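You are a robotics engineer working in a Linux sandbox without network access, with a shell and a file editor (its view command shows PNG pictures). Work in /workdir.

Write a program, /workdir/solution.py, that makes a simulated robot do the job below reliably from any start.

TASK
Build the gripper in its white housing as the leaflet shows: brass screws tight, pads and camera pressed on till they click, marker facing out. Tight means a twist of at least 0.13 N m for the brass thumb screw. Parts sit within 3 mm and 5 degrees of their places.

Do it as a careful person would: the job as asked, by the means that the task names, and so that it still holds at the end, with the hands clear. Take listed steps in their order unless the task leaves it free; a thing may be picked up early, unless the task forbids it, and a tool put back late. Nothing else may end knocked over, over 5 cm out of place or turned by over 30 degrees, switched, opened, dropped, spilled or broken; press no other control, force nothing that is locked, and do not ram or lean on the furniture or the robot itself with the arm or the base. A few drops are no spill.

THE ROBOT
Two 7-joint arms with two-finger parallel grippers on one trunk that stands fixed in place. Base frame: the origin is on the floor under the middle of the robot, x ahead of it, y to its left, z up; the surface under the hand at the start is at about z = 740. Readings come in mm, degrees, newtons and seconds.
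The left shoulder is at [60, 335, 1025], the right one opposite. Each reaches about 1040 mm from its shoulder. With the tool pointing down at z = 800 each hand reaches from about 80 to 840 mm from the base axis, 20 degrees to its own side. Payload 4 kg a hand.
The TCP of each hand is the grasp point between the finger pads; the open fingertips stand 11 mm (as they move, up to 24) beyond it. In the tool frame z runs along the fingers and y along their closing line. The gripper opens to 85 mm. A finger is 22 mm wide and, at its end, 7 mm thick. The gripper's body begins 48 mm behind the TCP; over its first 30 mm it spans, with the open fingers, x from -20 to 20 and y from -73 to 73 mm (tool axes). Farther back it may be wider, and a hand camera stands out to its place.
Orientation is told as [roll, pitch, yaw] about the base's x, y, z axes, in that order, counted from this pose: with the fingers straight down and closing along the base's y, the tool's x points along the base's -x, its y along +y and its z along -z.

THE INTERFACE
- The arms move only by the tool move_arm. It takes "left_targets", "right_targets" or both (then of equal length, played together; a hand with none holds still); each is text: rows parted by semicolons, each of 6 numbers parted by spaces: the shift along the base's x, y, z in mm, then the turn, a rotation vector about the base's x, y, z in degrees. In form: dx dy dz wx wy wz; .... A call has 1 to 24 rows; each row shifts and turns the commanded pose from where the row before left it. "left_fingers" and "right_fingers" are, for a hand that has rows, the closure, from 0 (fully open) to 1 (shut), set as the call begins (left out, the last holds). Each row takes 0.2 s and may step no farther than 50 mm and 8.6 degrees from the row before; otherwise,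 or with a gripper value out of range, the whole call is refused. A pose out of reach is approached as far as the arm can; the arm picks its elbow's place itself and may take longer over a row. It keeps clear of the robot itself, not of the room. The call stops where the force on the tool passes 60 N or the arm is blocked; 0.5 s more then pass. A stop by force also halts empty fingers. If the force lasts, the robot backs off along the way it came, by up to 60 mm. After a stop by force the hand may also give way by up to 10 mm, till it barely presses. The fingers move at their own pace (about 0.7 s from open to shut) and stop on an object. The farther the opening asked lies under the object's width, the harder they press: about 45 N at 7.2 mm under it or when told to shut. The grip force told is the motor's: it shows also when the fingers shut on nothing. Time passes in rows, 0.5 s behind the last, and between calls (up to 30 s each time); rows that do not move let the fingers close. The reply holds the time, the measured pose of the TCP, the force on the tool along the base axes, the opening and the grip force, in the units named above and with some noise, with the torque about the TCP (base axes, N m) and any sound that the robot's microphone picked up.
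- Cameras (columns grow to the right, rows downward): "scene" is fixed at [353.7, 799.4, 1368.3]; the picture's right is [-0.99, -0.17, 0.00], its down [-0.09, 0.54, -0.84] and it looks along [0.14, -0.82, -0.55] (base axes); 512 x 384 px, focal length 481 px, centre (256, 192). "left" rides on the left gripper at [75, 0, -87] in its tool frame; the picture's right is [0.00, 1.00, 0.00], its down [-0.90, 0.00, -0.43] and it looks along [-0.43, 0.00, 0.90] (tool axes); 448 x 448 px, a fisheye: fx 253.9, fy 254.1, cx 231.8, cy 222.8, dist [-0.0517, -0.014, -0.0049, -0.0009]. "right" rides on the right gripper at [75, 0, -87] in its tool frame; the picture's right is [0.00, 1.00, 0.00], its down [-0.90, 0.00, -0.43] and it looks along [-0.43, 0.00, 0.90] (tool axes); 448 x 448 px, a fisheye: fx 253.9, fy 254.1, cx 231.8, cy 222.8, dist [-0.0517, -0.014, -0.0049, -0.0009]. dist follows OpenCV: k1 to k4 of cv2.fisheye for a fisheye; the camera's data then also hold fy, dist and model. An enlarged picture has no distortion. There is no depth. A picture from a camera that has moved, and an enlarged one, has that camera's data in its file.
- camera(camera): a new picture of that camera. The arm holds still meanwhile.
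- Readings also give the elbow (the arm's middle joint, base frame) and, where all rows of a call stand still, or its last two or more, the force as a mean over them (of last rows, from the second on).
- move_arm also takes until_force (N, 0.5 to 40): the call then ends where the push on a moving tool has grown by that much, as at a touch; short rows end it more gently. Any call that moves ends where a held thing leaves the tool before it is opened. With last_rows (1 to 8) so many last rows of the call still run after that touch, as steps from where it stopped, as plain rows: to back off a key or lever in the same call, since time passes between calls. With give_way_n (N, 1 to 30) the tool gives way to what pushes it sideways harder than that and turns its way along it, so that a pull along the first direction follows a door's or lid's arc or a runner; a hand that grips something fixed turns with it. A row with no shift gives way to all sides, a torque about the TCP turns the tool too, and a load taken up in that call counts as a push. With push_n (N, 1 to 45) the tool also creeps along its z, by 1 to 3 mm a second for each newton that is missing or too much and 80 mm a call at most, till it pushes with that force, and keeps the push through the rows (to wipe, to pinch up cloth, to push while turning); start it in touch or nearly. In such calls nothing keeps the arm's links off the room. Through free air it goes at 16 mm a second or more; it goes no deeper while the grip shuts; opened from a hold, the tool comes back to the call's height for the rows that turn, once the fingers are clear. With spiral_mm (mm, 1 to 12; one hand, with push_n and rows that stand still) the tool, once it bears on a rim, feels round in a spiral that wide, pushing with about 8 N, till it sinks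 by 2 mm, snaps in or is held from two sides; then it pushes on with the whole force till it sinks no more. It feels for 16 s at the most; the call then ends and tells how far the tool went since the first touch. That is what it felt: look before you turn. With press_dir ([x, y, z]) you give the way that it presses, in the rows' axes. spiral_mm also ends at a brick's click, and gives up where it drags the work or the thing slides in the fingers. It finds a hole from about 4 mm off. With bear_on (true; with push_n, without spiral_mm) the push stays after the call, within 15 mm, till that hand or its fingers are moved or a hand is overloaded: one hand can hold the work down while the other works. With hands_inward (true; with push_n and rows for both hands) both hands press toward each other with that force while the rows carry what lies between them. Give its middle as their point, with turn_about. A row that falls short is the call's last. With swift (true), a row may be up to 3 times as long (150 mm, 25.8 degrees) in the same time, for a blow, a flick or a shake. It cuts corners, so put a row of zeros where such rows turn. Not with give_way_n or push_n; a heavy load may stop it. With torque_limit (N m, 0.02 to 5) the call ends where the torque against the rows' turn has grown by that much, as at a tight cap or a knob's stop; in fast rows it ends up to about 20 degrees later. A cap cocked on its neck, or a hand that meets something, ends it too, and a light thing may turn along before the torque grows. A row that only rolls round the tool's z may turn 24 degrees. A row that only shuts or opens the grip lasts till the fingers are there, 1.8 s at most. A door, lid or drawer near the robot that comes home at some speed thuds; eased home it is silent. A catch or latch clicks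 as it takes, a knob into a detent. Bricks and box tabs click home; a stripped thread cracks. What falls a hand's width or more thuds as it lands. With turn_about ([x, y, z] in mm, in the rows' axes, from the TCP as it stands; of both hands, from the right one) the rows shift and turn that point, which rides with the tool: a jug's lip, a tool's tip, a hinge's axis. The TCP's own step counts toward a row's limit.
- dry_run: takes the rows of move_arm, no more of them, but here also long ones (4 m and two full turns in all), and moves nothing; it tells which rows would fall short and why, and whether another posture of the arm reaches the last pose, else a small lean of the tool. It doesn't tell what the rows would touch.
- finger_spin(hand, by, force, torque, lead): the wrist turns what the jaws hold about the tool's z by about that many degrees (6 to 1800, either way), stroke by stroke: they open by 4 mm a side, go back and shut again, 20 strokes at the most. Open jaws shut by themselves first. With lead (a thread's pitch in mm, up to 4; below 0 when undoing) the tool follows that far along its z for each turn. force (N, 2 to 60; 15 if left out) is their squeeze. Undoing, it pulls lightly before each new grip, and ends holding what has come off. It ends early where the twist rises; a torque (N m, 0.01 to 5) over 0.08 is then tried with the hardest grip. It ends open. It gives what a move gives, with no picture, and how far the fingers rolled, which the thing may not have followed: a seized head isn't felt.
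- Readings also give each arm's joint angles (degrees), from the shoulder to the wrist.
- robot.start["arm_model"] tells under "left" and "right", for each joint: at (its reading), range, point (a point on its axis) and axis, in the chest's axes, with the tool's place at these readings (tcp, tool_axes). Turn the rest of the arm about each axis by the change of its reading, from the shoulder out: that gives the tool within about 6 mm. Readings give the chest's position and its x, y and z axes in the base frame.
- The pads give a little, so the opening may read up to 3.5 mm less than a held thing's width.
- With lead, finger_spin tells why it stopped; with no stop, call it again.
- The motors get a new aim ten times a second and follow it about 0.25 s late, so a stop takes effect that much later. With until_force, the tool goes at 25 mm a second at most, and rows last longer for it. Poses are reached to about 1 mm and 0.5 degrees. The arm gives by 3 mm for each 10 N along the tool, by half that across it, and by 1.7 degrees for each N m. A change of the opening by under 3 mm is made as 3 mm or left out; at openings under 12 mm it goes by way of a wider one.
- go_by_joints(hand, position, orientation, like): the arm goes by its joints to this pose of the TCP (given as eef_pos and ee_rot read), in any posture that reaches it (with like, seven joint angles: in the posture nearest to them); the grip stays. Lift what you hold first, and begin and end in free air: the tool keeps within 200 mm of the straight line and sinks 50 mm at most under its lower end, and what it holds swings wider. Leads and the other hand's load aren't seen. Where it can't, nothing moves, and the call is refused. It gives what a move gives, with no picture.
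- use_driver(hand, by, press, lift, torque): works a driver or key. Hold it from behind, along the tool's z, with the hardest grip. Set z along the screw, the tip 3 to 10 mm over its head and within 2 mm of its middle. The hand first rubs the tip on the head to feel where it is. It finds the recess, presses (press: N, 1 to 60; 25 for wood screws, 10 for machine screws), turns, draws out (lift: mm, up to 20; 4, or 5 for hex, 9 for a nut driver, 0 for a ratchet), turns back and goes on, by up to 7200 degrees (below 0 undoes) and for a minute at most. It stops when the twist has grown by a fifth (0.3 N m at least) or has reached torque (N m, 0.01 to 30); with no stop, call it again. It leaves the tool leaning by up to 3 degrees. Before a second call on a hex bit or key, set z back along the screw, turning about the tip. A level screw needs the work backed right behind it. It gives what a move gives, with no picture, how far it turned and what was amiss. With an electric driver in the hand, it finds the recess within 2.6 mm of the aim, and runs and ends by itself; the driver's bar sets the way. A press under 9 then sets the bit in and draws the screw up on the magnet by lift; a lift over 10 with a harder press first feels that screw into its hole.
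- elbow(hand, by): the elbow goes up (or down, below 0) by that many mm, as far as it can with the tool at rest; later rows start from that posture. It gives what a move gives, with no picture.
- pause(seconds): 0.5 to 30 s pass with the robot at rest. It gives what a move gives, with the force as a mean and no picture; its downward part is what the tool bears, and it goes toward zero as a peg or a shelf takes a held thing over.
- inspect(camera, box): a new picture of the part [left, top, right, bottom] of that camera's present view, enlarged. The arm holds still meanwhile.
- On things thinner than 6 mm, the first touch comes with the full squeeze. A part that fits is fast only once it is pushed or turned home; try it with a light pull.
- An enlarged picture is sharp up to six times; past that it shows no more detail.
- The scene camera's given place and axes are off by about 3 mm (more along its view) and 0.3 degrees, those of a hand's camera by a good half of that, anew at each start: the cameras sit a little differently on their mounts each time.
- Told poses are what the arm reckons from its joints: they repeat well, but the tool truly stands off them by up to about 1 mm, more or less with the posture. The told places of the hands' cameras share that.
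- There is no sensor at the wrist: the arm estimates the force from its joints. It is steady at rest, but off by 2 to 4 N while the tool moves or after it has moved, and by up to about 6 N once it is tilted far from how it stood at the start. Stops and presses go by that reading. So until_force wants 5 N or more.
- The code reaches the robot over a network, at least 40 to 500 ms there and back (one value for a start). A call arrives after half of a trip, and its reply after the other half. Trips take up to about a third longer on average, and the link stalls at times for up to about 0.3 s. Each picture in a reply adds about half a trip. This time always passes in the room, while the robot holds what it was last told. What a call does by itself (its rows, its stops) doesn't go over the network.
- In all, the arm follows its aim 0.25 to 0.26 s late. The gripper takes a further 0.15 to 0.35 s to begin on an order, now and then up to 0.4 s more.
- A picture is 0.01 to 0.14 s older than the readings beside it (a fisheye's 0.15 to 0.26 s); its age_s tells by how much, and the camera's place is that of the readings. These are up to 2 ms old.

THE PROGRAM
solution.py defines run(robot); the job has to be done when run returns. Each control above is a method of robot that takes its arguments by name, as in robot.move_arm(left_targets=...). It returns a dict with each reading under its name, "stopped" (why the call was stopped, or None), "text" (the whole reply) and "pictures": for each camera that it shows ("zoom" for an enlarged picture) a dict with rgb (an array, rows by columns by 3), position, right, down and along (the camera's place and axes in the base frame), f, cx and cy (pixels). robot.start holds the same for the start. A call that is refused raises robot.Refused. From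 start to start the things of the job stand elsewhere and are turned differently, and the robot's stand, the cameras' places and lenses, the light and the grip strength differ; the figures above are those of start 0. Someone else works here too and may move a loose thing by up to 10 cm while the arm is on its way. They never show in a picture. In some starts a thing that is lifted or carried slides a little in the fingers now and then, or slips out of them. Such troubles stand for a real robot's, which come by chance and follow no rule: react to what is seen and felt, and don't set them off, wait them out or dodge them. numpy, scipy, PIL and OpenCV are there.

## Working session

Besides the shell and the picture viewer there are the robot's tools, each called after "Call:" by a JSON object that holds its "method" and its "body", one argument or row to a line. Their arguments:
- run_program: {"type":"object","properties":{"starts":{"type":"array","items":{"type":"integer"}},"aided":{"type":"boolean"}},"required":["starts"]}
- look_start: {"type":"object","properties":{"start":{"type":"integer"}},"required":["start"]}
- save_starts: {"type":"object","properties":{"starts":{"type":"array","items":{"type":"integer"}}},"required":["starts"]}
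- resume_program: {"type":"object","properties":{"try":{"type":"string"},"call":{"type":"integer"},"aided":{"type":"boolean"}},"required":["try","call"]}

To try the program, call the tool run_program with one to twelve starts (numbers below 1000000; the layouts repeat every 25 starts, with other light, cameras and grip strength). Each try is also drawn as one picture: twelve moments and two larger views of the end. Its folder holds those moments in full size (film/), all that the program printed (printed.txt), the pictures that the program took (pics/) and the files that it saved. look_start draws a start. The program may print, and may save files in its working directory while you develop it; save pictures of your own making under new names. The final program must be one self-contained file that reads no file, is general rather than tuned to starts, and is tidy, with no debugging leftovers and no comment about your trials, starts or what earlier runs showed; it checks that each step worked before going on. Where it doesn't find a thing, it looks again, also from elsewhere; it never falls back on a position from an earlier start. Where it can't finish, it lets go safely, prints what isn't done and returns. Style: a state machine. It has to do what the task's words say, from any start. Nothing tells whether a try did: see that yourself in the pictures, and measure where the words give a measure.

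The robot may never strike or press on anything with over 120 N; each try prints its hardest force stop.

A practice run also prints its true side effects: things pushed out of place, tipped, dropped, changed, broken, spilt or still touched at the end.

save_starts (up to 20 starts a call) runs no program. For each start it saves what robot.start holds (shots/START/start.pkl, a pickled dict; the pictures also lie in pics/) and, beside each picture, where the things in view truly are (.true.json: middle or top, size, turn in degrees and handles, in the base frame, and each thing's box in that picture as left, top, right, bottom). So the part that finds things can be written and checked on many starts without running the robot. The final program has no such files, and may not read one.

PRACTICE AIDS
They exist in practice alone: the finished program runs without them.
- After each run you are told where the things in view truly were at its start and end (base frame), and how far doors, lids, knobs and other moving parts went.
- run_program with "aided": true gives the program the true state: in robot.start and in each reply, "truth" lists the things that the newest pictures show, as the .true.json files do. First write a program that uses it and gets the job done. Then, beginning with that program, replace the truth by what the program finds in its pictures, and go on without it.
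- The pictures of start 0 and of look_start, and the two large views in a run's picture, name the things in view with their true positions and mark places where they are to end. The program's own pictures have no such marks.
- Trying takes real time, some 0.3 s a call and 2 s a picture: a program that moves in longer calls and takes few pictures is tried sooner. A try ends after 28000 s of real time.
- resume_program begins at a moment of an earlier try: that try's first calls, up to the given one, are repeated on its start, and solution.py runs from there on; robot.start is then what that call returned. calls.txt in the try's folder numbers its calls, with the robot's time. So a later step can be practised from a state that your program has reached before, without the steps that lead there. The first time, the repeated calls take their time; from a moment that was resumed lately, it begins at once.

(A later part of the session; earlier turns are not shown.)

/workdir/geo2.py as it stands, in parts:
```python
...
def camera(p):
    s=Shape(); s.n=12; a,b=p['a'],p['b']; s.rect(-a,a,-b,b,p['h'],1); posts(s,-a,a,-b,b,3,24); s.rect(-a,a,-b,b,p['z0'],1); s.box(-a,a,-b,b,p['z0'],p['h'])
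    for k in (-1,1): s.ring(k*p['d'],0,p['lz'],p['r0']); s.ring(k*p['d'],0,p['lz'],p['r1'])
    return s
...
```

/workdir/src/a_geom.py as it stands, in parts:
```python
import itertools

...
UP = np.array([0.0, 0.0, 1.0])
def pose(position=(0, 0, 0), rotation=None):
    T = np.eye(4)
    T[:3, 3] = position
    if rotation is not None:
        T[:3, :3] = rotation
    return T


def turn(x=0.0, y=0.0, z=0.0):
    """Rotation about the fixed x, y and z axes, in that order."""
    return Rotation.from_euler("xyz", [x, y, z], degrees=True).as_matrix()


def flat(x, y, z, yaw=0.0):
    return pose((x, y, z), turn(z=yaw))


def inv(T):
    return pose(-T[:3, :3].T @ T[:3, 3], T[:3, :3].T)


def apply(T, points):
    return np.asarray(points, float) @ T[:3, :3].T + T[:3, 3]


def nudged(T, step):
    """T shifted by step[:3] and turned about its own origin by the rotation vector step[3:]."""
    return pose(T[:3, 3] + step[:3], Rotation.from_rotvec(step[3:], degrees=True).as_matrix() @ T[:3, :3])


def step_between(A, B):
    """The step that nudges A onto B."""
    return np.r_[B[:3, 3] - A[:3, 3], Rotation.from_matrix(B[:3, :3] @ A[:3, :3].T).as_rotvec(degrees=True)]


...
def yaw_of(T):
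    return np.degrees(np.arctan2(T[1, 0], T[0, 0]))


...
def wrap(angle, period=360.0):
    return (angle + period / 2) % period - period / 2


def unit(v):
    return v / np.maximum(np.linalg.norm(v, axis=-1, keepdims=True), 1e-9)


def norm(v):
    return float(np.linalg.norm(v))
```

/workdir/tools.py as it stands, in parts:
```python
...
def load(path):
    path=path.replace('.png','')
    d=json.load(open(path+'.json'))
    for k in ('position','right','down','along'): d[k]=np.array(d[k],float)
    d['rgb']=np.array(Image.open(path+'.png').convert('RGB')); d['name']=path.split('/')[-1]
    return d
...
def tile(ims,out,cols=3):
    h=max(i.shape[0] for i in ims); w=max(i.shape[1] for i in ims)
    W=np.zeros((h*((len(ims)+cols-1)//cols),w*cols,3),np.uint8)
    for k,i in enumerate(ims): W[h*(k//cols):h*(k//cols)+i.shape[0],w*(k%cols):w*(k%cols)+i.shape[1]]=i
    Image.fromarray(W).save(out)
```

View /workdir/my/m.png

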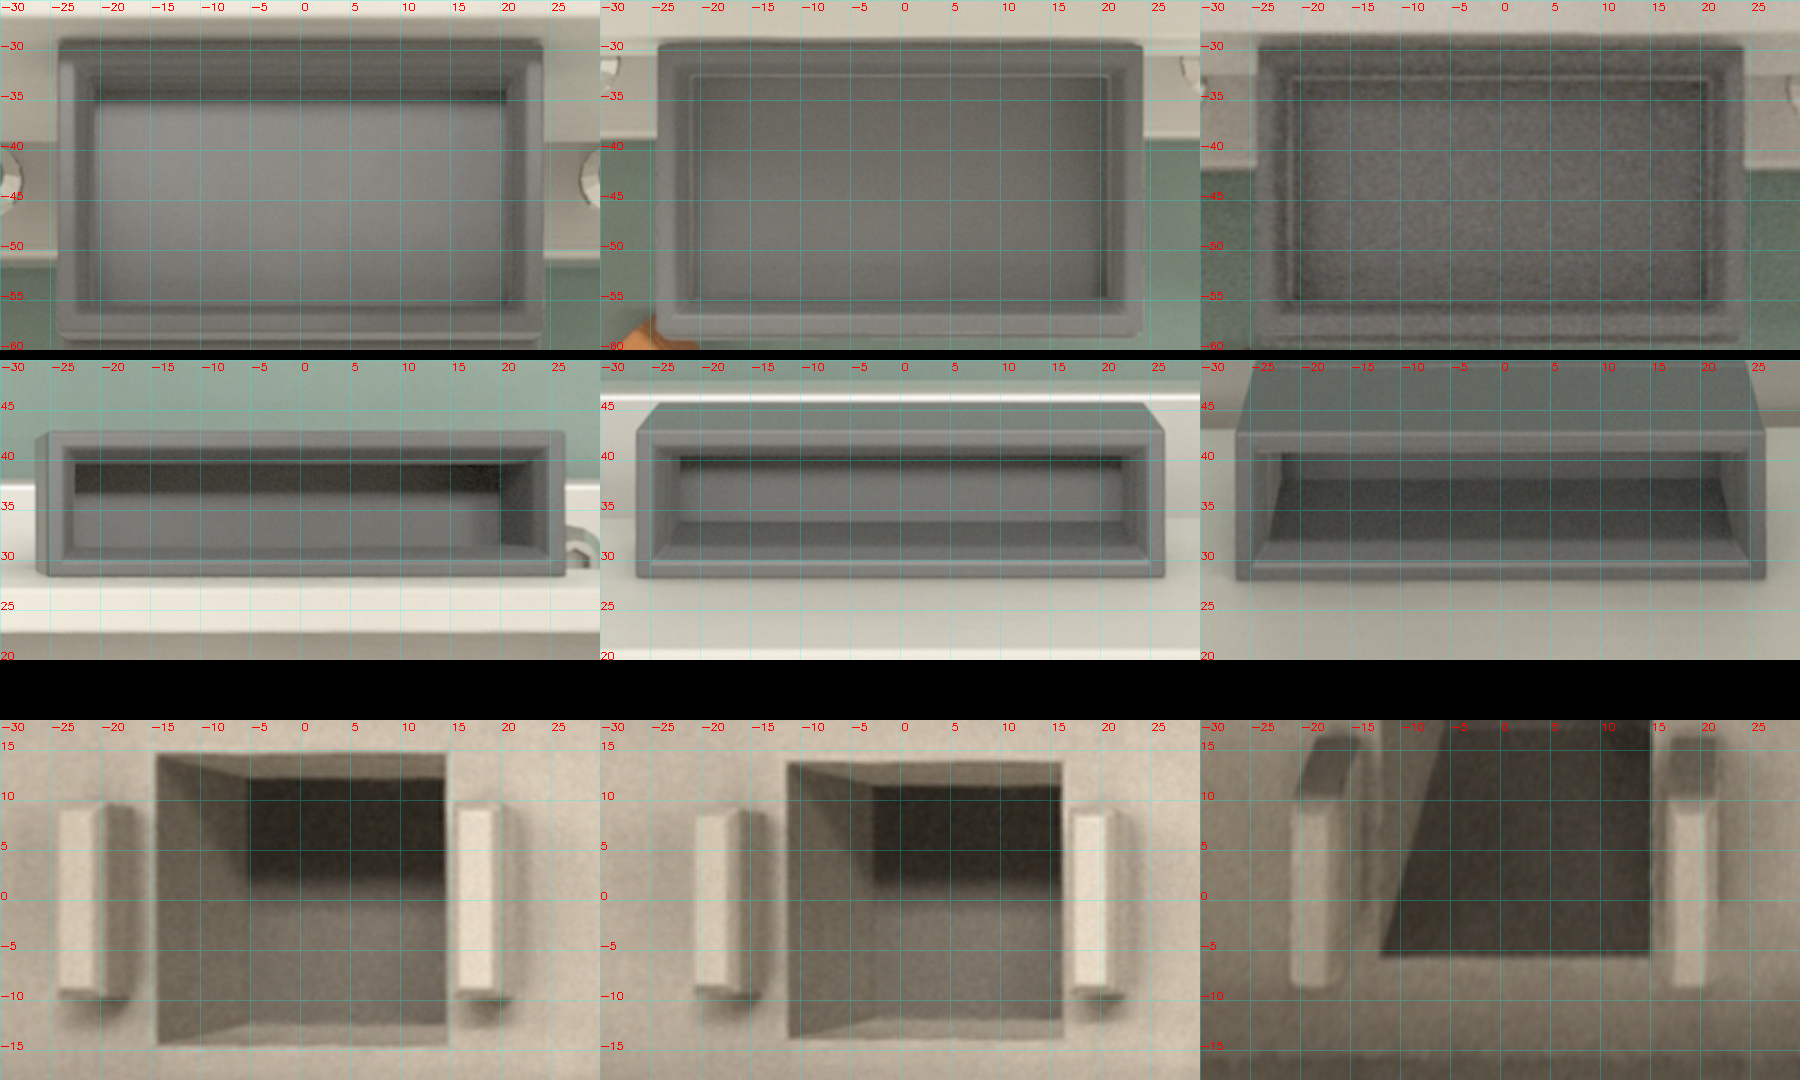

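```bash
cd /workdir; cat > src/b_shapes.py <<'EOF'
# ----------------------------------------------------------------------------------------------
# Shapes: what a thing looks like (edges, coloured spots) and the room that it takes (solids).
# ----------------------------------------------------------------------------------------------

MAT, LIGHT, DARK, ORANGE, BRASS = range(5)
SIDES = (-1, 1)


def box_solid(xs, ys, zs):
    """A convex solid is 14 rows (n, d), with n.p <= d inside."""
    low, high = np.sort([xs, ys, zs], axis=1).T
    planes = np.r_[np.c_[np.eye(3), high], np.c_[-np.eye(3), -low]]
    return planes[np.arange(14) % 6]


def box_skin(xs, ys, zs, step):
    """Points all over the faces of a box."""
    axes = [np.linspace(a, b, int(np.ceil(abs(b - a) / step)) + 1) for a, b in (xs, ys, zs)]
    grid = np.stack(np.meshgrid(*axes, indexing="ij"), axis=-1)
    skin = np.ones(grid.shape[:3], bool)
    skin[1:-1, 1:-1, 1:-1] = False
    return grid[skin]


def placed(solids, T):
    normals = solids[..., :3] @ T[:3, :3].T
    return np.concatenate([normals, (solids[..., 3] + normals @ T[:3, 3])[..., None]], axis=-1)


def joined(solids):
    return np.concatenate([np.zeros((0, 14, 4)), *solids])


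def hidden(points, eye, solids, shrink=0.15):
    """Which of the points one of the solids hides from the eye."""
    if not len(solids):
        return np.zeros(len(points), bool)
    planes = solids.reshape(-1, 4)
    outside = points @ planes[:, :3].T - planes[:, 3] + shrink
    rate = (eye - points) @ planes[:, :3].T
    rate[np.abs(rate) < 1e-9] = 1e-9
    crossing = -outside / rate
    enter = np.where(rate < 0, crossing, 0).reshape(len(points), -1, 14).max(axis=2)
    leave = np.where(rate > 0, crossing, 1).reshape(len(points), -1, 14).min(axis=2)
    return (np.maximum(enter, 0) < leave).any(axis=1)


def gap(points, solids):
    """The least distance from the points to the solids; near corners it comes out too small."""
    middle = points.mean(axis=0)
    radius = np.linalg.norm(points - middle, axis=1).max()
    least = 50.0
    for solid in solids[(solids[..., :3] @ middle - solids[..., 3]).max(axis=1) < radius + least]:
        least = min(least, (solid[:, :3] @ points.T - solid[:, 3:]).max(axis=0).min())
    return least


class Shape:
    def __init__(self, step):
        self.step = step
        self.points, self.directions = np.zeros((0, 3)), np.zeros((0, 3))
        self.spots, self.colours = np.zeros((0, 3)), np.zeros(0, int)
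        self.solids, self.skin = joined([]), np.zeros((0, 3))
        self.rods = []

    def line(self, a, b):
        a, b = np.array(a, float), np.array(b, float)
        count = max(3, int(norm(b - a) / self.step))
        self.points = np.r_[self.points, np.linspace(a, b, count + 2)[1:-1]]
        self.directions = np.r_[self.directions, np.tile(unit(b - a), (count, 1))]

    def rectangle(self, xs, ys, z, corner=0.0):
        (x0, x1), (y0, y1) = sorted(xs), sorted(ys)
        for y in ys:
            self.line((x0 + corner, y, z), (x1 - corner, y, z))
        for x in xs:
            self.line((x, y0 + corner, z), (x, y1 - corner, z))

    def uprights(self, xs, ys, zs):
        for x, y in itertools.product(xs, ys):
            self.line((x, y, zs[0]), (x, y, zs[1]))

    def circle(self, x, y, z, radius):
        angles = np.linspace(0, 2 * np.pi, max(10, int(2 * np.pi * radius / self.step)), endpoint=False)
        outward = np.c_[np.cos(angles), np.sin(angles), 0 * angles]
        self.points = np.r_[self.points, (x, y, z) + radius * outward]
        self.directions = np.r_[self.directions, np.cross(UP, outward)]

    def paint(self, colour, xs, ys, zs):
        spots = np.array(list(itertools.product(xs, ys, zs)), float)
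        self.spots = np.r_[self.spots, spots]
        self.colours = np.r_[self.colours, np.full(len(spots), colour)]

    def paint_ring(self, colour, radius, z):
        for angle in np.radians(np.arange(0, 360, 45)):
            self.paint(colour, [radius * np.cos(angle)], [radius * np.sin(angle)], [z])

    def box(self, xs, ys, zs):
        self.solids = np.r_[self.solids, [box_solid(xs, ys, zs)]]
        self.skin = np.r_[self.skin, box_skin(xs, ys, zs, 5.0)]

    def rod(self, radius, zs, outline=True):
        """A cylinder round the z axis."""
        angles = np.radians(np.arange(0, 360, 30))
        outward = np.c_[np.cos(angles), np.sin(angles), 0 * angles]
        planes = np.r_[np.c_[outward, np.full(12, 0.966 * radius)], [[0, 0, 1, zs[1]], [0, 0, -1, -zs[0]]]]
        self.solids = np.r_[self.solids, [planes]]
        self.skin = np.r_[self.skin, radius * outward + zs[0] * UP, radius * outward + zs[1] * UP]
        if outline:
            self.rods.append((radius, zs))

    def edges(self, eye):
        """Edge points and their directions, with the outlines that the rods show to this eye."""
        points, directions = [self.points], [self.directions]
        across = unit(np.cross(UP, eye))
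        for (radius, zs), side in itertools.product(self.rods, SIDES):
            heights = np.arange(zs[0] + 1, zs[1] - 0.9, self.step)
            points.append(side * radius * across + heights[:, None] * UP)
            directions.append(np.tile(UP, (len(heights), 1)))
        return np.concatenate(points), np.concatenate(directions)


def span(half):
    return -half, half


HOUSING_HEIGHT = 78.5
FLOOR = -10.5
POST_Y = 36.0
POST_TOP = FLOOR + 66
SCREW_Y = 72.0
TRAY_X = 44.0
SLOT_X = -36.0


def housing_shape():
    """The origin is the middle of its top face; the marker's slot is on -x, the camera's tray on +x."""
    s = Shape(3.0)
    s.rectangle(span(29), span(82), 0, corner=5)
    s.rectangle(span(25), span(46), 0)
    s.rectangle(span(14.55), span(14.55), FLOOR)
    s.line((-43, -26.5, -24), (-43, 26.5, -24))
    s.box(span(29), span(82), (-50, FLOOR))
    s.box(span(45), span(46), (-HOUSING_HEIGHT, -68))
    s.box((-43, -29), span(26.5), (-42, -24))
    s.box((29, 58.5), span(24.4), (-20, -8))
    for k in SIDES:
        s.circle(0, k * SCREW_Y, 0, 2.4)
        s.line((-43, k * 26.5, -24), (-30, k * 26.5, -24))
        s.line((31, k * 24.4, -8), (58, k * 24.4, -8))
        s.box(span(29), (k * 46, k * 82), (FLOOR - 1, 0))
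        s.box((k * 25, k * 29), span(82), (FLOOR - 1, 0))
        s.box(span(10), (k * 16.5, k * 21.5), (FLOOR - 1, -1))
    s.paint(LIGHT, (-22, 0, 22), (-77, -62, -52, 52, 62, 77), [0])
    s.paint(DARK, (38, 50), (-15, 0, 15), [-8])
    s.paint(DARK, [-40], (-15, 0, 15), [-24])
    return s


def motor_shape():
    s = Shape(2.0)
    s.rectangle(span(14), span(14), 32, corner=1)
    s.rectangle(span(14), span(14), 2, corner=1)
    s.uprights(span(14), span(14), (4, 27))
    for x, y in itertools.product(span(10.6), span(10.6)):
        s.circle(x, y, 32, 1.6)
    s.box(span(14), span(14), (0, 32))
    s.rod(4, (31, 49), outline=False)
    s.paint(LIGHT, (-11, -6, 6, 11), (-5.5, 5.5), [32])
    s.paint(LIGHT, (-5.5, 5.5), (-11, 11), [32])
    s.paint(DARK, span(14), (-7, 7), [15])
    s.paint(DARK, (-7, 7), span(14), [15])
    return s


def pinion_shape():
    s = Shape(1.5)
    s.circle(0, 0, 21, 7.55)
    s.circle(0, 0, 21, 4.24)
    for angle, k in itertools.product(range(0, 360, 30), SIDES):
        s.line(turn(z=angle) @ (10, k * 0.55, 10), turn(z=angle) @ (13.5, k * 0.27, 10))
    s.rod(8, (0, 20.5), outline=False)
    s.rod(14, (0, 9.9), outline=False)
    s.paint_ring(BRASS, 6, 21)
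    s.paint_ring(BRASS, 9.5, 10)
    s.paint(DARK, span(1), span(1), [21])
    return s


def jaw_shape():
    """The origin is under the post; the rack runs from there along -y, on the -x side."""
    s = Shape(2.0)
    s.line((-24.6, -58, 10), (-24.6, 4, 10))
    s.line((-24.6, -58, 10), (-14.7, -58, 10))
    s.line((-24.6, 4, 10), (-8, 4, 10))
    s.line((-14.7, -4, 10), (-8, -4, 10))
    s.uprights(span(8), span(3.95), (12, 62))
    s.rectangle(span(6.8), span(2.8), 66)
    for tooth in -51.8 + 2 * np.pi * np.arange(8):
        s.line((-14.7, tooth + 1, 10), (-14.7, tooth + 4, 10))
        for k in SIDES:
            s.line((-14.7, tooth + k * 0.65, 10), (-10.3, tooth + k * 0.35, 10))
    s.box((-24.6, -14.7), (-58, 4), (0, 10))
    s.box((-15, 8), span(4), (0, 10))
    s.box(span(8), span(3.95), (0, 64.5))
    s.paint(LIGHT, (-22, -17.5), np.linspace(-54, 0, 7), [10])
    s.paint(LIGHT, (-3, 3), [0], [66])
    return s


def cover_shape():
    s = Shape(3.0)
    s.rectangle(span(29), span(82), 5, corner=5)
    s.circle(0, 0, 5, 8.5)
    for k in SIDES:
        s.circle(0, k * SCREW_Y, 5, 2.75)
        s.circle(-k * 18, k * 56, 5, 2.1)
        s.rectangle(span(8.75), (k * 21.6, k * 46.4), 5)
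        s.box((k * 8.75, k * 29), span(82), (0, 5))
        s.box(span(29), (k * 46.4, k * 82), (0, 5))
    s.paint(DARK, (-23, -14, 14, 23), (-75, -45, -15, 15, 45, 75), [5])
    return s


def screw_shape():
    s = Shape(1.2)
    s.circle(0, 0, 26, 8.7)
    s.circle(0, 0, 14, 9)
    s.circle(0, 0, 0.3, 2.4)
    s.rod(9, (14, 25.8))
    s.rod(5, (10, 14), outline=False)
    s.rod(2.4, (0, 10))
    s.paint_ring(BRASS, 6.5, 26)
    s.paint(BRASS, span(1.5), span(1.5), [26])
    return s


def pad_shape():
    s = Shape(1.5)
    s.rectangle(span(11.25), span(7.25), 22, corner=1)
    s.rectangle(span(11.25), span(7.25), 0.3, corner=1)
    s.uprights(span(11.25), span(7.25), (1, 19))
    s.box(span(11.25), span(7.25), (0, 22))
    s.paint(ORANGE, (-8, 0, 8), (-4, 0, 4), [22])
    s.paint(ORANGE, span(11.25), span(3), (5, 15))
    s.paint(ORANGE, span(6), span(7.25), (5, 15))
    return s


def camera_shape():
    s = Shape(2.0)
    s.rectangle(span(11), span(21), 25, corner=1)
    s.rectangle(span(11), span(21), 0.5, corner=1)
    s.uprights(span(11), span(21), (3, 23))
    for k in SIDES:
        s.circle(0, k * 11, 26, 3.92)
        s.circle(0, k * 11, 25.8, 5.8)
        s.paint(LIGHT, span(3.45), k * 11 + np.array(span(3.45)), [26])
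    s.box(span(11), span(21), (0, 25))
    s.paint(DARK, span(8), (-18, -6, 6, 18), [25])
    s.paint(DARK, [0], [0], [25])
    s.paint(DARK, span(11), span(12), [12])
    return s


MARKER_MIDDLE, MARKER_HALF = 37.15, 17.56


def marker_shape():
    """The printed face looks along -x."""
    s = Shape(2.0)
    s.rectangle(span(4), span(23), 60)
    s.rectangle(span(4), span(23), 0)
    s.uprights(span(4), span(23), (1, 59))
    for k in SIDES:
        edge = MARKER_MIDDLE + k * MARKER_HALF
        s.line((-4.15, -MARKER_HALF, edge), (-4.15, MARKER_HALF, edge))
        s.line((-4.15, k * MARKER_HALF, MARKER_MIDDLE - MARKER_HALF), (-4.15, k * MARKER_HALF, MARKER_MIDDLE + MARKER_HALF))
    s.box(span(4), span(23), (0, 60))
    s.paint(LIGHT, span(1.5), np.linspace(-20, 20, 6), [60])
    s.paint(DARK, [-4.15], span(15), MARKER_MIDDLE + np.array([-15, 0, 15]))
    return s


def marker_holder_shape():
    """The origin is that of the marker plate that stands in it."""
    s = Shape(3.0)
    s.box(span(16), span(30), (-4, 0))
    s.box(span(7.5), span(26.5), (-4, 10))
    return s


def leaflet_shape():
    """The origin is the middle of its lower edge; z runs up the sheet, and the print looks along -x."""
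    s = Shape(8.0)
    s.line((0, -190, 0), (0, 190, 0))
    for k in SIDES:
        s.line((0, k * 190, 0), (0, k * 190, 70))
    s.box((0, 150), span(190), (0, 310))
    s.paint(LIGHT, [0], np.linspace(-185, 185, 12), [3])
    s.paint(MAT, [0], np.linspace(-185, 185, 12), [-8])
    return s


def tip_reach(opening):
    """How far the fingertips stand beyond the TCP."""
    return float(np.interp(opening, (0, 17, 34, 47, 60, 73, 85), (23.8, 24.0, 22.8, 21.2, 18.7, 15.0, 10.6)))


def gripper_boxes(opening):
    """The hand in its tool frame: the fingers' boxes first, then the body, the camera and the wrist."""
    tip, inner = tip_reach(opening), opening / 2
    fingers = []
    for k in SIDES:
        fingers += [(span(11), (k * inner, k * (inner + 7.3)), (tip - 38, tip)),
                    (span(7.5), (k * (inner + 7), k * (inner + 13.5)), (tip - 42, tip - 4)),
                    (span(19.5), (k * (inner + 1), k * (inner + 14)), (-50, tip - 39)),
                    (span(14), (k * (inner + 7), k * (inner + 32)), (-50, tip - 43)),
                    (span(14), (k * 30, k * (53 + 0.26 * opening)), (-50, tip - 58))]
    body = [(span(20), span(74), (-92, -48)), (span(42), span(42), (-300, -80)), ((-56, -25), span(18), (-120, -82)),
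            ((55, 98), span(16), (-120, -78)), ((40, 98), span(46), (-168, -128))]
    return fingers, body


@functools.lru_cache(maxsize=None)
def gripper_skin(opening):
    fingers, body = gripper_boxes(opening)
    return np.concatenate([box_skin(*box, 6.0) for box in fingers] + [box_skin(*box, 14.0) for box in body])


def finger_solids(opening):
    fingers, body = gripper_boxes(opening)
    return np.array([box_solid(*box) for box in fingers + body[:1]])


EOF
sed -i 's/^import itertools/import functools\nimport itertools/' src/a_geom.py
cat > src/c_vision.py <<'EOF'
# ----------------------------------------------------------------------------------------------
# Vision: a shape is first searched for by its edges and colours, then fitted to the edges.
# ----------------------------------------------------------------------------------------------

EDGE_BINS = 8
NOTHING = joined([])


def ramp(value, low, high):
    return np.clip((value - low) / (high - low), 0, 1)


def tints(image):
    """Redness, blueness and brightness, all logarithmic."""
    logs = np.log(image + 6.0)
    return logs[..., 0] - logs[..., 1], logs[..., 2] - logs[..., 1], logs.mean(axis=-1)


class View:
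    """An enlarged picture from a hand's camera."""

    def __init__(self, picture, tool, mount, opening, mat_tint):
        self.rgb = np.asarray(picture["rgb"])
        self.f, self.centre = picture["f"], np.array([picture["cx"], picture["cy"]])
        self.size = np.array(self.rgb.shape[1::-1])
        self.smooth = cv2.GaussianBlur(self.rgb.astype(np.float32), (0, 0), 1.0)
        self.tool, self.camera = tool, tool @ mount
        self.fingers = placed(finger_solids(opening), tool)
        self.mat_tint = mat_tint or self.measure_mat()
        self.feature_maps = {}

    @property
    def eye(self):
        return self.camera[:3, 3]

    def measure_mat(self):
        """The redness and blueness of the green mat in this picture, or None."""
        red, blue, _ = tints(self.smooth[::4, ::4])
        green = (red < -0.05) & (red + blue < -0.22) & (blue > -0.7)
        return (np.median(red[green]), np.median(blue[green])) if green.mean() > 0.15 else None

    def project(self, points):
        local = apply(inv(self.camera), points)
        return self.centre + self.f * local[..., :2] / np.maximum(local[..., 2:], 1.0)

    def at_height(self, pixels, z):
        rays = np.c_[(np.atleast_2d(pixels) - self.centre) / self.f, np.ones(len(np.atleast_2d(pixels)))]
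        rays = rays @ self.camera[:3, :3].T
        return self.eye + rays * ((z - self.eye[2]) / rays[:, 2])[:, None]

    def mm_per_pixel(self, point):
        return apply(inv(self.camera), point)[2] / self.f

    def shows(self, points, solids=NOTHING, border=4):
        pixels = self.project(points)
        inside = ((pixels > border) & (pixels < self.size - 1 - border)).all(axis=1)
        return inside & ~hidden(points, self.eye, solids) & ~hidden(points, self.eye, self.fingers, shrink=-0.5)

    def edges(self, shape, T, others):
        """The shape's edge points in sight, and the edges' normals in the picture."""
        points, directions = shape.edges(apply(inv(T), self.eye))
        world = apply(T, points)
        along = self.project(world + 0.1 * directions @ T[:3, :3].T) - self.project(world)
        broadside = np.linalg.norm(along, axis=1) * self.mm_per_pixel(T[:3, 3]) > 0.02
        seen = broadside & self.shows(world, joined([placed(shape.solids, T), others]))
        return points[seen], unit(along[seen]) @ np.array([[0, 1], [-1, 0]])

    @functools.cached_property
    def colours(self):
        """How far each pixel has each colour, judged against the mat."""
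        red, blue, bright = tints(cv2.GaussianBlur(self.smooth, (0, 0), 0.7))
        mat_red, mat_blue = self.mat_tint or (-0.26, -0.17)
        red, blue = red - mat_red, blue - mat_blue
        mat = ramp(np.hypot(red, 0.6 * blue), 0.17, 0.09)
        bright = bright - (np.percentile(bright[mat > 0.5], 60) if (mat > 0.5).mean() > 0.03 else np.log(100.0))
        grey = ramp(blue, -0.45, -0.25)
        light = grey * ramp(red, 0.14, 0.24) * ramp(bright, -0.2, 0.1)
        dark = np.maximum(ramp(bright, -0.6, -1.0), grey * ramp(red, 0.14, 0.24) * ramp(bright, 0.25, -0.05))
        warm = ramp(blue, -0.25, -0.5)
        orange = warm * ramp(red, 0.75, 0.95)
        brass = warm * ramp(red, 1.0, 0.8)
        return np.array([mat, light, dark, orange, brass], np.float32)

    def features(self, shrink):
        """At a coarser scale: the colours, then the edge strength in each direction."""
        if shrink not in self.feature_maps:
            size = tuple(np.round(self.size / shrink).astype(int))
            image = cv2.resize(np.sqrt(self.rgb.astype(np.float32)), size, interpolation=cv2.INTER_AREA)
            image = cv2.GaussianBlur(image, (0, 0), 0.7)
            across, down = (cv2.Sobel(image, cv2.CV_32F, *order) / 8 for order in ((1, 0), (0, 1)))
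            angles = np.arange(EDGE_BINS) * np.pi / EDGE_BINS
            slopes = np.array([np.linalg.norm(across * np.cos(a) + down * np.sin(a), axis=2) for a in angles])
            strength = np.maximum(slopes - np.roll(slopes, EDGE_BINS // 2, axis=0), 0)
            maps = [cv2.resize(colour, size, interpolation=cv2.INTER_AREA) for colour in self.colours]
            maps += [cv2.GaussianBlur(s / (s + 0.2), (0, 0), 0.8) * 1.4 for s in strength]
            self.feature_maps[shrink] = np.array(maps, np.float32)
        return self.feature_maps[shrink]


def grid(*ranges):
    """All shifts within (half width, step) along x, y and z."""
    axes = [np.arange(-round(half / step), round(half / step) + 1) * step for half, step in ranges]
    return np.array(list(itertools.product(*axes)), np.float32)


def table_grid(half, step=1.0):
    return grid((half, step), (half, step), (0, 1))


def scan(view, shape, starts, shifts, others=NOTHING, grain=0.7):
    """The best of the poses 'starts', each under every shift, and its score (about 0 to 1)."""
    shrink = max(1.0, round(2 * grain / view.mm_per_pixel(starts[0][:3, 3])) / 2)
    maps = view.features(shrink)
    rows, columns = maps.shape[1:]
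    scale = np.array([columns, rows]) / view.size
    moves = (shifts @ view.camera[:3, :3]).astype(np.float32)
    best = 0.0, starts[0]
    for T in starts:
        points, normals = view.edges(shape, T, others)
        spots = view.shows(apply(T, shape.spots), joined([placed(shape.solids, T), others]))
        if len(points) < 12:
            continue
        chosen = np.linspace(0, len(points) - 1, min(len(points), 70)).astype(int)
        bins = np.round(np.arctan2(normals[chosen, 1], normals[chosen, 0]) / np.pi * EDGE_BINS).astype(int)
        channel = np.r_[len(view.colours) + bins % EDGE_BINS, shape.colours[spots]]
        weight = np.r_[np.full(len(chosen), 0.6 / max(len(chosen), 30)), np.full(spots.sum(), 0.4 / max(spots.sum(), 4))]
        local = apply(inv(view.camera) @ T, np.r_[points[chosen], shape.spots[spots]]).astype(np.float32)
        depth = np.float32(view.f) / (local[:, 2] + moves[:, 2:])
        u, v = (np.clip(((local[:, i] + moves[:, i:i + 1]) * depth + np.float32(view.centre[i] + 0.5))
                        * np.float32(scale[i]), 0, limit - 1).astype(np.int32) for i, limit in enumerate((columns, rows)))
        scores = maps.ravel()[(channel * rows + v) * columns + u] @ weight.astype(np.float32)
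        k = scores.argmax()
        if scores[k] > best[0]:
            best = float(scores[k]), pose(T[:3, 3] + shifts[k], T[:3, :3])
    return best


def nearest_edges(view, pixels, normals, reach):
    """Along each normal, the offset of the best edge within reach, and whether there is one."""
    steps = np.arange(-reach - 1, reach + 1.01, 0.5)
    tangents = normals[:, ::-1] * (1, -1)
    samples = (pixels[:, None, None] + steps[:, None, None] * normals[:, None, None]
               + np.array([-1.5, 0, 1.5])[:, None] * tangents[:, None, None]).reshape(len(pixels), -1, 2)
    profile = cv2.remap(view.smooth, samples.astype(np.float32), None, cv2.INTER_LINEAR, borderMode=cv2.BORDER_REPLICATE)
    profile = profile.reshape(len(pixels), len(steps), 3, 3).mean(axis=2)
    slope = np.linalg.norm(profile[:, 2:] - profile[:, :-2], axis=2)
    before, here, after = slope[:, :-2], slope[:, 1:-1], slope[:, 2:]
    merit = here * ((here >= before) & (here > after)) * np.exp(-0.5 * (steps[2:-2] / reach) ** 2)
    rows, k = np.arange(len(pixels)), merit.argmax(axis=1)
    a, b, c = before[rows, k], here[rows, k], after[rows, k]
    return steps[2:-2][k] + 0.25 * (a - c) / np.minimum(a - 2 * b + c, -1e-6), merit[rows, k] > 2.5


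@dataclass
class Fit:
    pose: np.ndarray
    support: float      # the share of the edge points in sight that lie on an edge of the picture
    count: int          # how many are in sight
    colour: float       # how well the spots in sight have their colours


def fit(view, shape, start, prior, sigma, others=NOTHING, axes=np.eye(3), reach=1.5):
    """Lay the shape's edges on the picture's; sigma says how far, along axes, the pose may be from prior."""
    T = start
    stiffness = np.kron(np.eye(2), axes.T) / np.array(sigma, float)[:, None]
    scale = view.mm_per_pixel(start[:3, 3])
    finest = max(2.0, 0.25 / scale)
    for pixels_reach in np.geomspace(max(reach / scale, finest), finest, 5):
        points, normals = view.edges(shape, T, others)
        if len(points) < 8:
            return Fit(start, 0.0, len(points), 0.0)
        pixels = view.project(apply(T, points))
        offsets, found = nearest_edges(view, pixels, normals, pixels_reach)
        targets = pixels + offsets[:, None] * normals
        noise = max(0.25, 0.04 / scale) * np.sqrt(max(len(points), 20) / 20)
        for _ in range(4):
            world = apply(T, points)
            local = apply(inv(view.camera), world)
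            miss = ((targets - view.project(world)) * normals).sum(axis=1)
            pull = np.c_[normals, -(normals * local[:, :2]).sum(axis=1) / local[:, 2]] * view.f / local[:, 2:]
            pull = pull @ view.camera[:3, :3].T
            jacobian = np.c_[pull, np.radians(np.cross(world - T[:3, 3], pull))]
            weight = found / np.sqrt(1 + (3.5 * miss / pixels_reach) ** 2) / noise
            system = np.r_[jacobian * weight[:, None], stiffness]
            wanted = np.r_[miss * weight, stiffness @ step_between(T, prior)]
            T = nudged(T, np.linalg.lstsq(system, wanted, rcond=None)[0])
    support = np.mean(found & (np.abs(miss) < 0.4 * finest))
    return Fit(T, float(support), len(points), colour_match(view, shape, T, others))


def colour_match(view, shape, T, others=NOTHING):
    world = apply(T, shape.spots)
    seen = view.shows(world, joined([placed(shape.solids, T), others]))
    u, v = np.round(view.project(world[seen])).astype(int).T
    return float(view.colours[shape.colours[seen], v, u].mean()) if seen.any() else 0.5


def blobs(view, colour, z, spacing, limit=40):
    """Places at height z where a patch of this colour stands out from what is round it."""
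    scale = view.mm_per_pixel(view.at_height(view.size / 2, z)[0])
    shrink = max(1.0, 1.5 / scale)
    small = cv2.resize(view.colours[colour], None, fx=1 / shrink, fy=1 / shrink, interpolation=cv2.INTER_AREA)
    unit_px = 1 / (scale * shrink)
    response = (cv2.GaussianBlur(small, (0, 0), 0.22 * spacing * unit_px)
                - cv2.GaussianBlur(small, (0, 0), 2.2 * spacing * unit_px))
    found = []
    while len(found) < limit and response.max() > 0.2:
        v, u = np.unravel_index(response.argmax(), response.shape)
        found.append(view.at_height((np.array([u, v]) + 0.5) * shrink, z)[0])
        cv2.circle(response, (int(u), int(v)), int(spacing * unit_px), 0, -1)
    return found


EOF
sed -i 's/^import itertools/import itertools\nfrom dataclasses import dataclass/' src/a_geom.py
cat > src/d_hand.py <<'EOF'
# ----------------------------------------------------------------------------------------------
# One arm with its gripper and its camera.
# ----------------------------------------------------------------------------------------------

DOWN = np.diag([-1.0, 1.0, -1.0])
WRIST_LENGTH = 309.5
LONGEST_REACH, SHORTEST_REACH = 727.0, 290.0
FULL_OPENING = 85.0
STILL = np.zeros(6)


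class Trouble(Exception):
    """A step did not go as planned."""


class Dropped(Trouble):
    """The part has left the fingers."""


def tool_rotation(yaw, lean=(0.0, 0.0)):
    """Fingers down, turned by yaw, then leaned by a level rotation vector."""
    return Rotation.from_rotvec([*lean, 0], degrees=True).as_matrix() @ turn(z=yaw) @ DOWN


def yaw_and_lean(T):
    axis = np.cross(UP, -T[:3, 2])
    lean = unit(axis) * np.degrees(np.arctan2(norm(axis), -T[2, 2]))
    return yaw_of(Rotation.from_rotvec(-lean, degrees=True).as_matrix() @ T[:3, :3] @ DOWN), lean[:2]


def as_text(rows):
    return "; ".join(" ".join(f"{value:.3f}" for value in row) for row in rows)


class Hand:
    def __init__(self, robot, side):
        self.robot, self.side = robot, side
        self.sign = 1 if side == "left" else -1
        self.shoulder = np.add(robot.start["arm_model"][side]["point"][1], robot.start["chest position"])
        self.lens = robot.start["pictures"][side]
        self.yaw = 0.0
        self.note(robot.start)
        self.aim = self.tool.copy()
        self.told_mount = inv(self.tool) @ self.told_camera(self.lens)
        self.mount = self.told_mount.copy()
        self.mat_tint = None
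        self.housing = None
        self.rested = True

    @staticmethod
    def told_camera(picture):
        axes = np.c_[picture["right"], picture["down"], picture["along"]]
        return pose(picture["position"], Rotation.from_matrix(axes).as_matrix())

    def note(self, reply):
        self.tool = pose(reply[self.side + "_eef_pos"], turn(*reply[self.side + "_ee_rot"]) @ DOWN)
        self.yaw += wrap(yaw_and_lean(self.tool)[0] - self.yaw)
        self.force = np.array(reply[self.side + "_force"])
        self.opening = reply[self.side + "_opening"]
        self.squeeze = reply[self.side + "_finger_force"]

    def call(self, control, **arguments):
        reply = getattr(self.robot, control)(**arguments)
        if self.side + "_eef_pos" in reply:
            self.note(reply)
        return reply

    def rest(self, seconds=0.5):
        self.call("pause", seconds=seconds)
        self.rested = True

    # Reach

    def stretch(self, T):
        return norm(T[:3, 3] - WRIST_LENGTH * T[:3, 2] - self.shoulder)

    def wound_yaw(self, T):
        """The tool's yaw, counted the way round that the wrist can turn."""
        return self.sign * 140 + wrap(yaw_and_lean(T)[0] - self.sign * 140)

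    def reaches(self, T):
        wrist = T[:3, 3] - WRIST_LENGTH * T[:3, 2]
        return (SHORTEST_REACH < self.stretch(T) < LONGEST_REACH and -15 <= self.sign * self.wound_yaw(T) <= 275
                and self.sign * wrist[1] > -230)

    def outward(self, point):
        return unit((point - self.shoulder) * (1, 1, 0))

    # Motion

    def play(self, rows, opening=None, **options):
        """One call of move_arm; keeps track of the commanded pose."""
        if opening is not None:
            options[self.side + "_fingers"] = float(np.clip(1 - opening / FULL_OPENING, 0, 1))
        self.yaw += sum(row[5] for row in rows) / 2
        reply = self.call("move_arm", **{self.side + "_targets": as_text(rows)}, **options)
        self.rested = False
        for row in rows:
            self.aim = nudged(self.aim, row)
        error = step_between(self.aim, self.tool)
        if reply["stopped"] or "push_n" in options or norm(error[:3]) > 3 or norm(error[3:]) > 1.5:
            self.aim = self.tool.copy()
        return reply

    def between(self, A, B, step, start_yaw=None):
        """Poses from A to B, no more than step mm or 8 degrees apart."""
        yaws = self.wound_yaw(A) if start_yaw is None else start_yaw, self.wound_yaw(B)
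        a, b = (np.r_[T[:3, 3], yaw, yaw_and_lean(T)[1]] for T, yaw in zip((A, B), yaws))
        count = int(max(1, np.ceil(norm((b - a)[:3]) / step), np.ceil((abs(b[3] - a[3]) + norm((b - a)[4:])) / 8)))
        return [pose(p[:3], tool_rotation(p[3], p[4:])) for p in np.linspace(a, b, count + 1)[1:]]

    def follow(self, legs, opening=None, **options):
        """Move along legs of (goal, mm a row), with a short rest at each corner."""
        rows, last = [], self.aim
        yaw = self.yaw + wrap(yaw_and_lean(last)[0] - self.yaw)
        for goal, step in legs:
            for T in self.between(last, goal, step, yaw):
                rows.append(step_between(last, T))
                last = T
            yaw = self.wound_yaw(goal)
            rows.append(STILL)
        for first in range(0, len(rows) - 1, 24):
            reply = self.play(rows[:-1][first:first + 24], opening, **options)
            if reply["stopped"]:
                raise Trouble(f"the {self.side} hand was {reply['stopped']}")
        error = step_between(self.tool, last)
        if norm(error[:3]) > 6 or norm(error[3:]) > 3:
            raise Trouble(f"the {self.side} hand fell short of its goal")

    def settle(self, goal, within=0.3, tries=3):
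        """Work off what the arm is left standing beside its goal."""
        for _ in range(tries):
            if not self.rested:
                self.rest()
            error = step_between(self.tool, goal)
            if norm(error[:2]) < within and abs(error[2]) < 0.8 and norm(error[3:]) < 0.3:
                return
            self.play([error + (0, 0, 1.5, 0, 0, 0), np.array([0, 0, -1.5, 0, 0, 0]), STILL])

    def set_opening(self, opening):
        self.play([STILL], opening)
        for _ in range(3):
            before = self.opening
            self.rest()
            if abs(self.opening - before) < 0.3:
                break

    # Pictures

    def fisheye_pixels(self, points):
        x, y, z = apply(inv(self.tool @ self.mount), points).T
        angle = np.arctan2(np.hypot(x, y), z)
        radius = angle * (1 + sum(k * angle ** (2 * i + 2) for i, k in enumerate(self.lens["dist"])))
        radius = radius / np.maximum(np.hypot(x, y), 1e-9)
        return np.c_[self.lens["cx"] + self.lens["f"] * x * radius, self.lens["cy"] + self.lens["fy"] * y * radius]

    def look(self, points, margin):
        """An enlarged picture that holds these points, with a margin in mm."""
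        if not self.rested:
            self.rest()
        points = np.atleast_2d(points)
        pixels = self.fisheye_pixels(points)
        pad = margin * self.lens["f"] / norm(points.mean(axis=0) - (self.tool @ self.mount)[:3, 3])
        middle = (pixels.min(axis=0) + pixels.max(axis=0)) / 2
        half = max(np.ptp(pixels, axis=0).max() / 2 + pad, 30)
        size = np.array(self.lens["rgb"].shape[1::-1])
        middle = np.clip(middle, 70, size - 70)
        box = np.r_[np.maximum(middle - half, 30), np.minimum(middle + half, size - 30)]
        picture = self.call("inspect", camera=self.side, box=[int(b) for b in box])["pictures"]["zoom"]
        tool = pose(self.tool[:3, 3], self.told_camera(picture)[:3, :3] @ self.told_mount[:3, :3].T)
        view = View(picture, tool, self.mount, self.opening, self.mat_tint)
        self.mat_tint = view.mat_tint
        return view

    def vantage(self, point, distance, yaw, lean):
        """The tool pose that shows the point above the fingers, leaning away from the shoulder."""
        rotation = tool_rotation(yaw, np.cross(self.outward(point), UP)[:2] * lean)
        sight = rotation @ self.mount[:3, :3] @ unit(np.array([0, -0.22, 1]))
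        return pose(point - distance * sight - rotation @ self.mount[:3, 3], rotation)


EOF
cat > dev.py <<'EOF'

# ======================= DEV HARNESS =======================
import pickle as _pk, time as _time, os as _os
class Recorder:
    def __init__(s,robot,replay=None,upto=None):
        s._r=robot; s.Refused=getattr(robot,'Refused',Exception); s.log=[]; s.replay=replay; s.upto=upto
        s.start=replay[0] if replay else robot.start
    def __getattr__(s,name):
        def f(**k):
            n=len(s.log)
            if s.replay and n<(s.upto if s.upto is not None else len(s.replay[1])):
                nm,kk,r=s.replay[1][n]
                if nm!=name: raise SystemExit(f'replay diverged at call {n+1}: {nm} vs {name}')
            elif s._r is None: raise SystemExit('replay ended')
            else: r=getattr(s._r,name)(**k)
            s.log.append((name,k,r))
            if VERBOSE and name not in('inspect','pause'):
                tail=[l for l in r['text'].split('\n') if not l.startswith(('left','right','chest','clock'))]
                h='left' if ('left_targets' in k or k.get('hand')=='left') else 'right'
                if tail or len(k)>2 or name!='move_arm': print('   [%d]'%(n+1),name,{a:b for a,b in k.items() if 'targets' not in a},r.get(h+'_eef_pos'),r.get(h+'_force'),r.get(h+'_opening'),' | '.join(tail)[:260])
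            return r
        return f
VERBOSE=True
REC=None
def D(*a):
    print('  (%d)'%len(REC.log),*[np.round(x,2) if isinstance(x,(np.ndarray,float)) else x for x in a])
np.set_printoptions(precision=2,suppress=True,linewidth=170)
_run=run
RESUME=None
def run(robot):
    global REC
    t=_time.time(); c=_time.process_time()
    REC=Recorder(robot,_pk.load(open(RESUME[0],'rb')),RESUME[1]) if RESUME else Recorder(robot)
    try: _run(REC)
    finally:
        _pk.dump((REC.start,REC.log),open('rec.pkl','wb')); print('real %.0f s, cpu %.0f s'%(_time.time()-t,_time.process_time()-c))
EOF
cat > src/t_survey.py <<'EOF'
def run(robot):
    print('workdir readable:', _os.path.exists('/workdir/runs'), _os.getcwd())
    L,R=Hand(robot,'left'),Hand(robot,'right')
    L.follow([(pose((380,470,1060),tool_rotation(90)),40)])
    P=np.array([620,0,818.]); T=R.vantage(P,380,-180,13); R.follow([(T,40)])
    v=R.look(P,200)
    hs=housing_shape(); best=(0,None)
    for b in blobs(v,LIGHT,818,40):
        s=scan(v,hs,[flat(*b,y) for y in range(-12,13,4)],table_grid(40,2.5),grain=2)
        if s[0]>best[0]: best=s
    f=fit(v,hs,best[1],best[1],(5,5,5,.5,.5,3),reach=4); H=f.pose; D('housing',best[0],f.support,f.colour,H[:3,3],yaw_of(H),v.mat_tint)
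    for h,ys in ((R,(-230,-80)),(L,(230,80))):
        for y,xs in zip(ys,((-190,-40,110),(110,-40,-190))):
            for x in xs:
                P=apply(H,(x,y,-60))
                for lean in (13,18,23,28,33):
                    T=h.vantage(P,310,h.sign*180,lean)
                    if h.reaches(T): break
                h.follow([(T,45)]); h.look(P,125)
        h.follow([(pose((380,h.sign*470,1060),tool_rotation(h.sign*90)),40)])
EOF
cat src/a_geom.py src/b_shapes.py src/c_vision.py src/d_hand.py src/t_survey.py dev.py > solution.py
```

```text
(no output)
```

Call:
{"method": "run_program", "body": {
  "starts": [0,1]
}}

```text
start 0: the program ran to its end; ended at 56 s after 43 calls; force stops 0; side effects: none; picture: runs/009_start0/film.png
truly, at the start (base frame, mm): gripper motor middle [714.0, 12.0, 764.0], turned -60.0 degrees; brass pinion middle [494.0, 233.0, 750.0], turned -41.0 degrees; toothed jaw middle [624.0, 140.0, 773.0], turned -140.0 degrees; toothed jaw middle [375.0, 55.0, 773.0], turned 6.0 degrees; gripper cover middle [699.0, -199.0, 754.0], turned -88.0 degrees; marker plate middle [510.0, 63.0, 774.0], turned -101.0 degrees; finger pad middle [424.0, -153.0, 751.0], turned 45.0 degrees; finger pad middle [693.0, -52.0, 751.0], turned -46.0 degrees; brass thumb screw middle [472.0, -20.0, 753.0], turned 54.0 degrees; brass thumb screw middle [633.0, 70.0, 753.0], turned -56.0 degrees; wrist camera middle [526.0, 306.0, 753.0], turned -108.0 degrees; cover screw holder middle [585.0, -200.0, 747.0], turned -90.0 degrees; marker plate holder middle [510.0, 63.0, 747.0], turned -101.0 degrees; cover rest middle [699.0, -199.0, 746.0], turned -88.0 degrees; white home button middle [505.0, 355.0, 747.0], turned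 -90.0 degrees; marker tile middle [575.0, 385.0, 747.0], turned -78.0 degrees
truly, at the end (base frame, mm): gripper motor middle [714.0, 12.0, 764.0], turned -60.0 degrees; brass pinion middle [494.0, 233.0, 750.0], turned -41.0 degrees; toothed jaw middle [624.0, 140.0, 773.0], turned -140.0 degrees; toothed jaw middle [375.0, 55.0, 773.0], turned 6.0 degrees; gripper cover middle [699.0, -199.0, 754.0], turned -88.0 degrees; marker plate middle [510.0, 63.0, 774.0], turned -101.0 degrees; finger pad middle [424.0, -153.0, 751.0], turned 45.0 degrees; finger pad middle [693.0, -52.0, 751.0], turned -46.0 degrees; brass thumb screw middle [472.0, -20.0, 753.0], turned 54.0 degrees; brass thumb screw middle [633.0, 70.0, 753.0], turned -56.0 degrees; wrist camera middle [526.0, 306.0, 753.0], turned -108.0 degrees; black ring light middle [469.0, -487.0, 747.0], turned -90.0 degrees; blue camera body middle [367.0, -610.0, 761.0], turned -80.0 degrees; green run button middle [505.0, 475.0, 747.0], turned -90.0 degrees; black grip button middle [505.0, 415.0, 747.0], turned -90.0 degrees; white home button middle [505.0, 355.0, 747.0], turned -90.0 degrees
workdir readable: True /workdir/runs/009_start0
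  (5) housing 1.03 0.93 0.97 [611.92 -19.5  817.19] -0.13 (np.float32(-0.19420862), np.float32(-0.15870428))
real 40 s, cpu 2 s

start 1: the program crashed; ended at 34 s after 25 calls; force stops 0; side effects: none; picture: runs/009_start1/film.png
truly, at the start (base frame, mm): gripper motor middle [727.0, 273.0, 764.0], turned -151.0 degrees; brass pinion middle [651.0, 142.0, 750.0], turned 107.0 degrees; toothed jaw middle [399.0, 140.0, 773.0], turned -71.0 degrees; toothed jaw middle [544.0, 213.0, 773.0], turned 101.0 degrees; gripper cover middle [686.0, -131.0, 754.0], turned -104.0 degrees; marker plate middle [473.0, 147.0, 774.0], turned -100.0 degrees; finger pad middle [702.0, 125.0, 751.0], turned -40.0 degrees; finger pad middle [430.0, 38.0, 751.0], turned 18.0 degrees; brass thumb screw middle [535.0, -24.0, 753.0], turned 145.0 degrees; brass thumb screw middle [787.0, -253.0, 753.0], turned -177.0 degrees; wrist camera middle [329.0, 161.0, 753.0], turned 140.0 degrees; cover screw holder middle [585.0, -150.0, 747.0], turned -90.0 degrees; white home button middle [505.0, 405.0, 747.0], turned -90.0 degrees; marker tile middle [575.0, 435.0, 747.0], turned -78.0 degrees; black grip button middle [505.0, 465.0, 747.0], turned -90.0 degrees; cover rest middle [686.0, -131.0, 746.0], turned -104.0 degrees
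truly, at the end (base frame, mm): gripper motor middle [727.0, 273.0, 764.0], turned -151.0 degrees; brass pinion middle [651.0, 142.0, 750.0], turned 107.0 degrees; toothed jaw middle [399.0, 140.0, 773.0], turned -71.0 degrees; toothed jaw middle [544.0, 213.0, 773.0], turned 101.0 degrees; gripper cover middle [686.0, -131.0, 754.0], turned -104.0 degrees; marker plate middle [473.0, 147.0, 774.0], turned -100.0 degrees; finger pad middle [702.0, 125.0, 751.0], turned -40.0 degrees; finger pad middle [430.0, 38.0, 751.0], turned 18.0 degrees; brass thumb screw middle [535.0, -24.0, 753.0], turned 145.0 degrees; brass thumb screw middle [787.0, -253.0, 753.0], turned -177.0 degrees; wrist camera middle [329.0, 161.0, 753.0], turned 140.0 degrees; blue camera body middle [367.0, -560.0, 761.0], turned -80.0 degrees; black ring light middle [470.0, -437.0, 747.0], turned -90.0 degrees; black grip button middle [505.0, 465.0, 747.0], turned -90.0 degrees; green run button middle [505.0, 525.0, 747.0], turned -90.0 degrees; white home button middle [505.0, 405.0, 747.0], turned -90.0 degrees
workdir readable: True /workdir/runs/009_start1
  (5) housing 1.01 0.94 0.93 [615.13  31.62 815.68] -0.06 (np.float32(-0.19156933), np.float32(-0.18618965))
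real 26 s, cpu 2 s
Traceback (most recent call last):
  File "solution.py", line 859, in run
    try: _run(REC)
         ~~~~^^^^^
  File "solution.py", line 824, in run
    h.follow([(T,45)]); h.look(P,125)
    ~~~~~~~~^^^^^^^^^^
  File "solution.py", line 752, in follow
    raise Trouble(f"the {self.side} hand fell short of its goal")
<run_path>.Trouble: the left hand fell short of its goal
```

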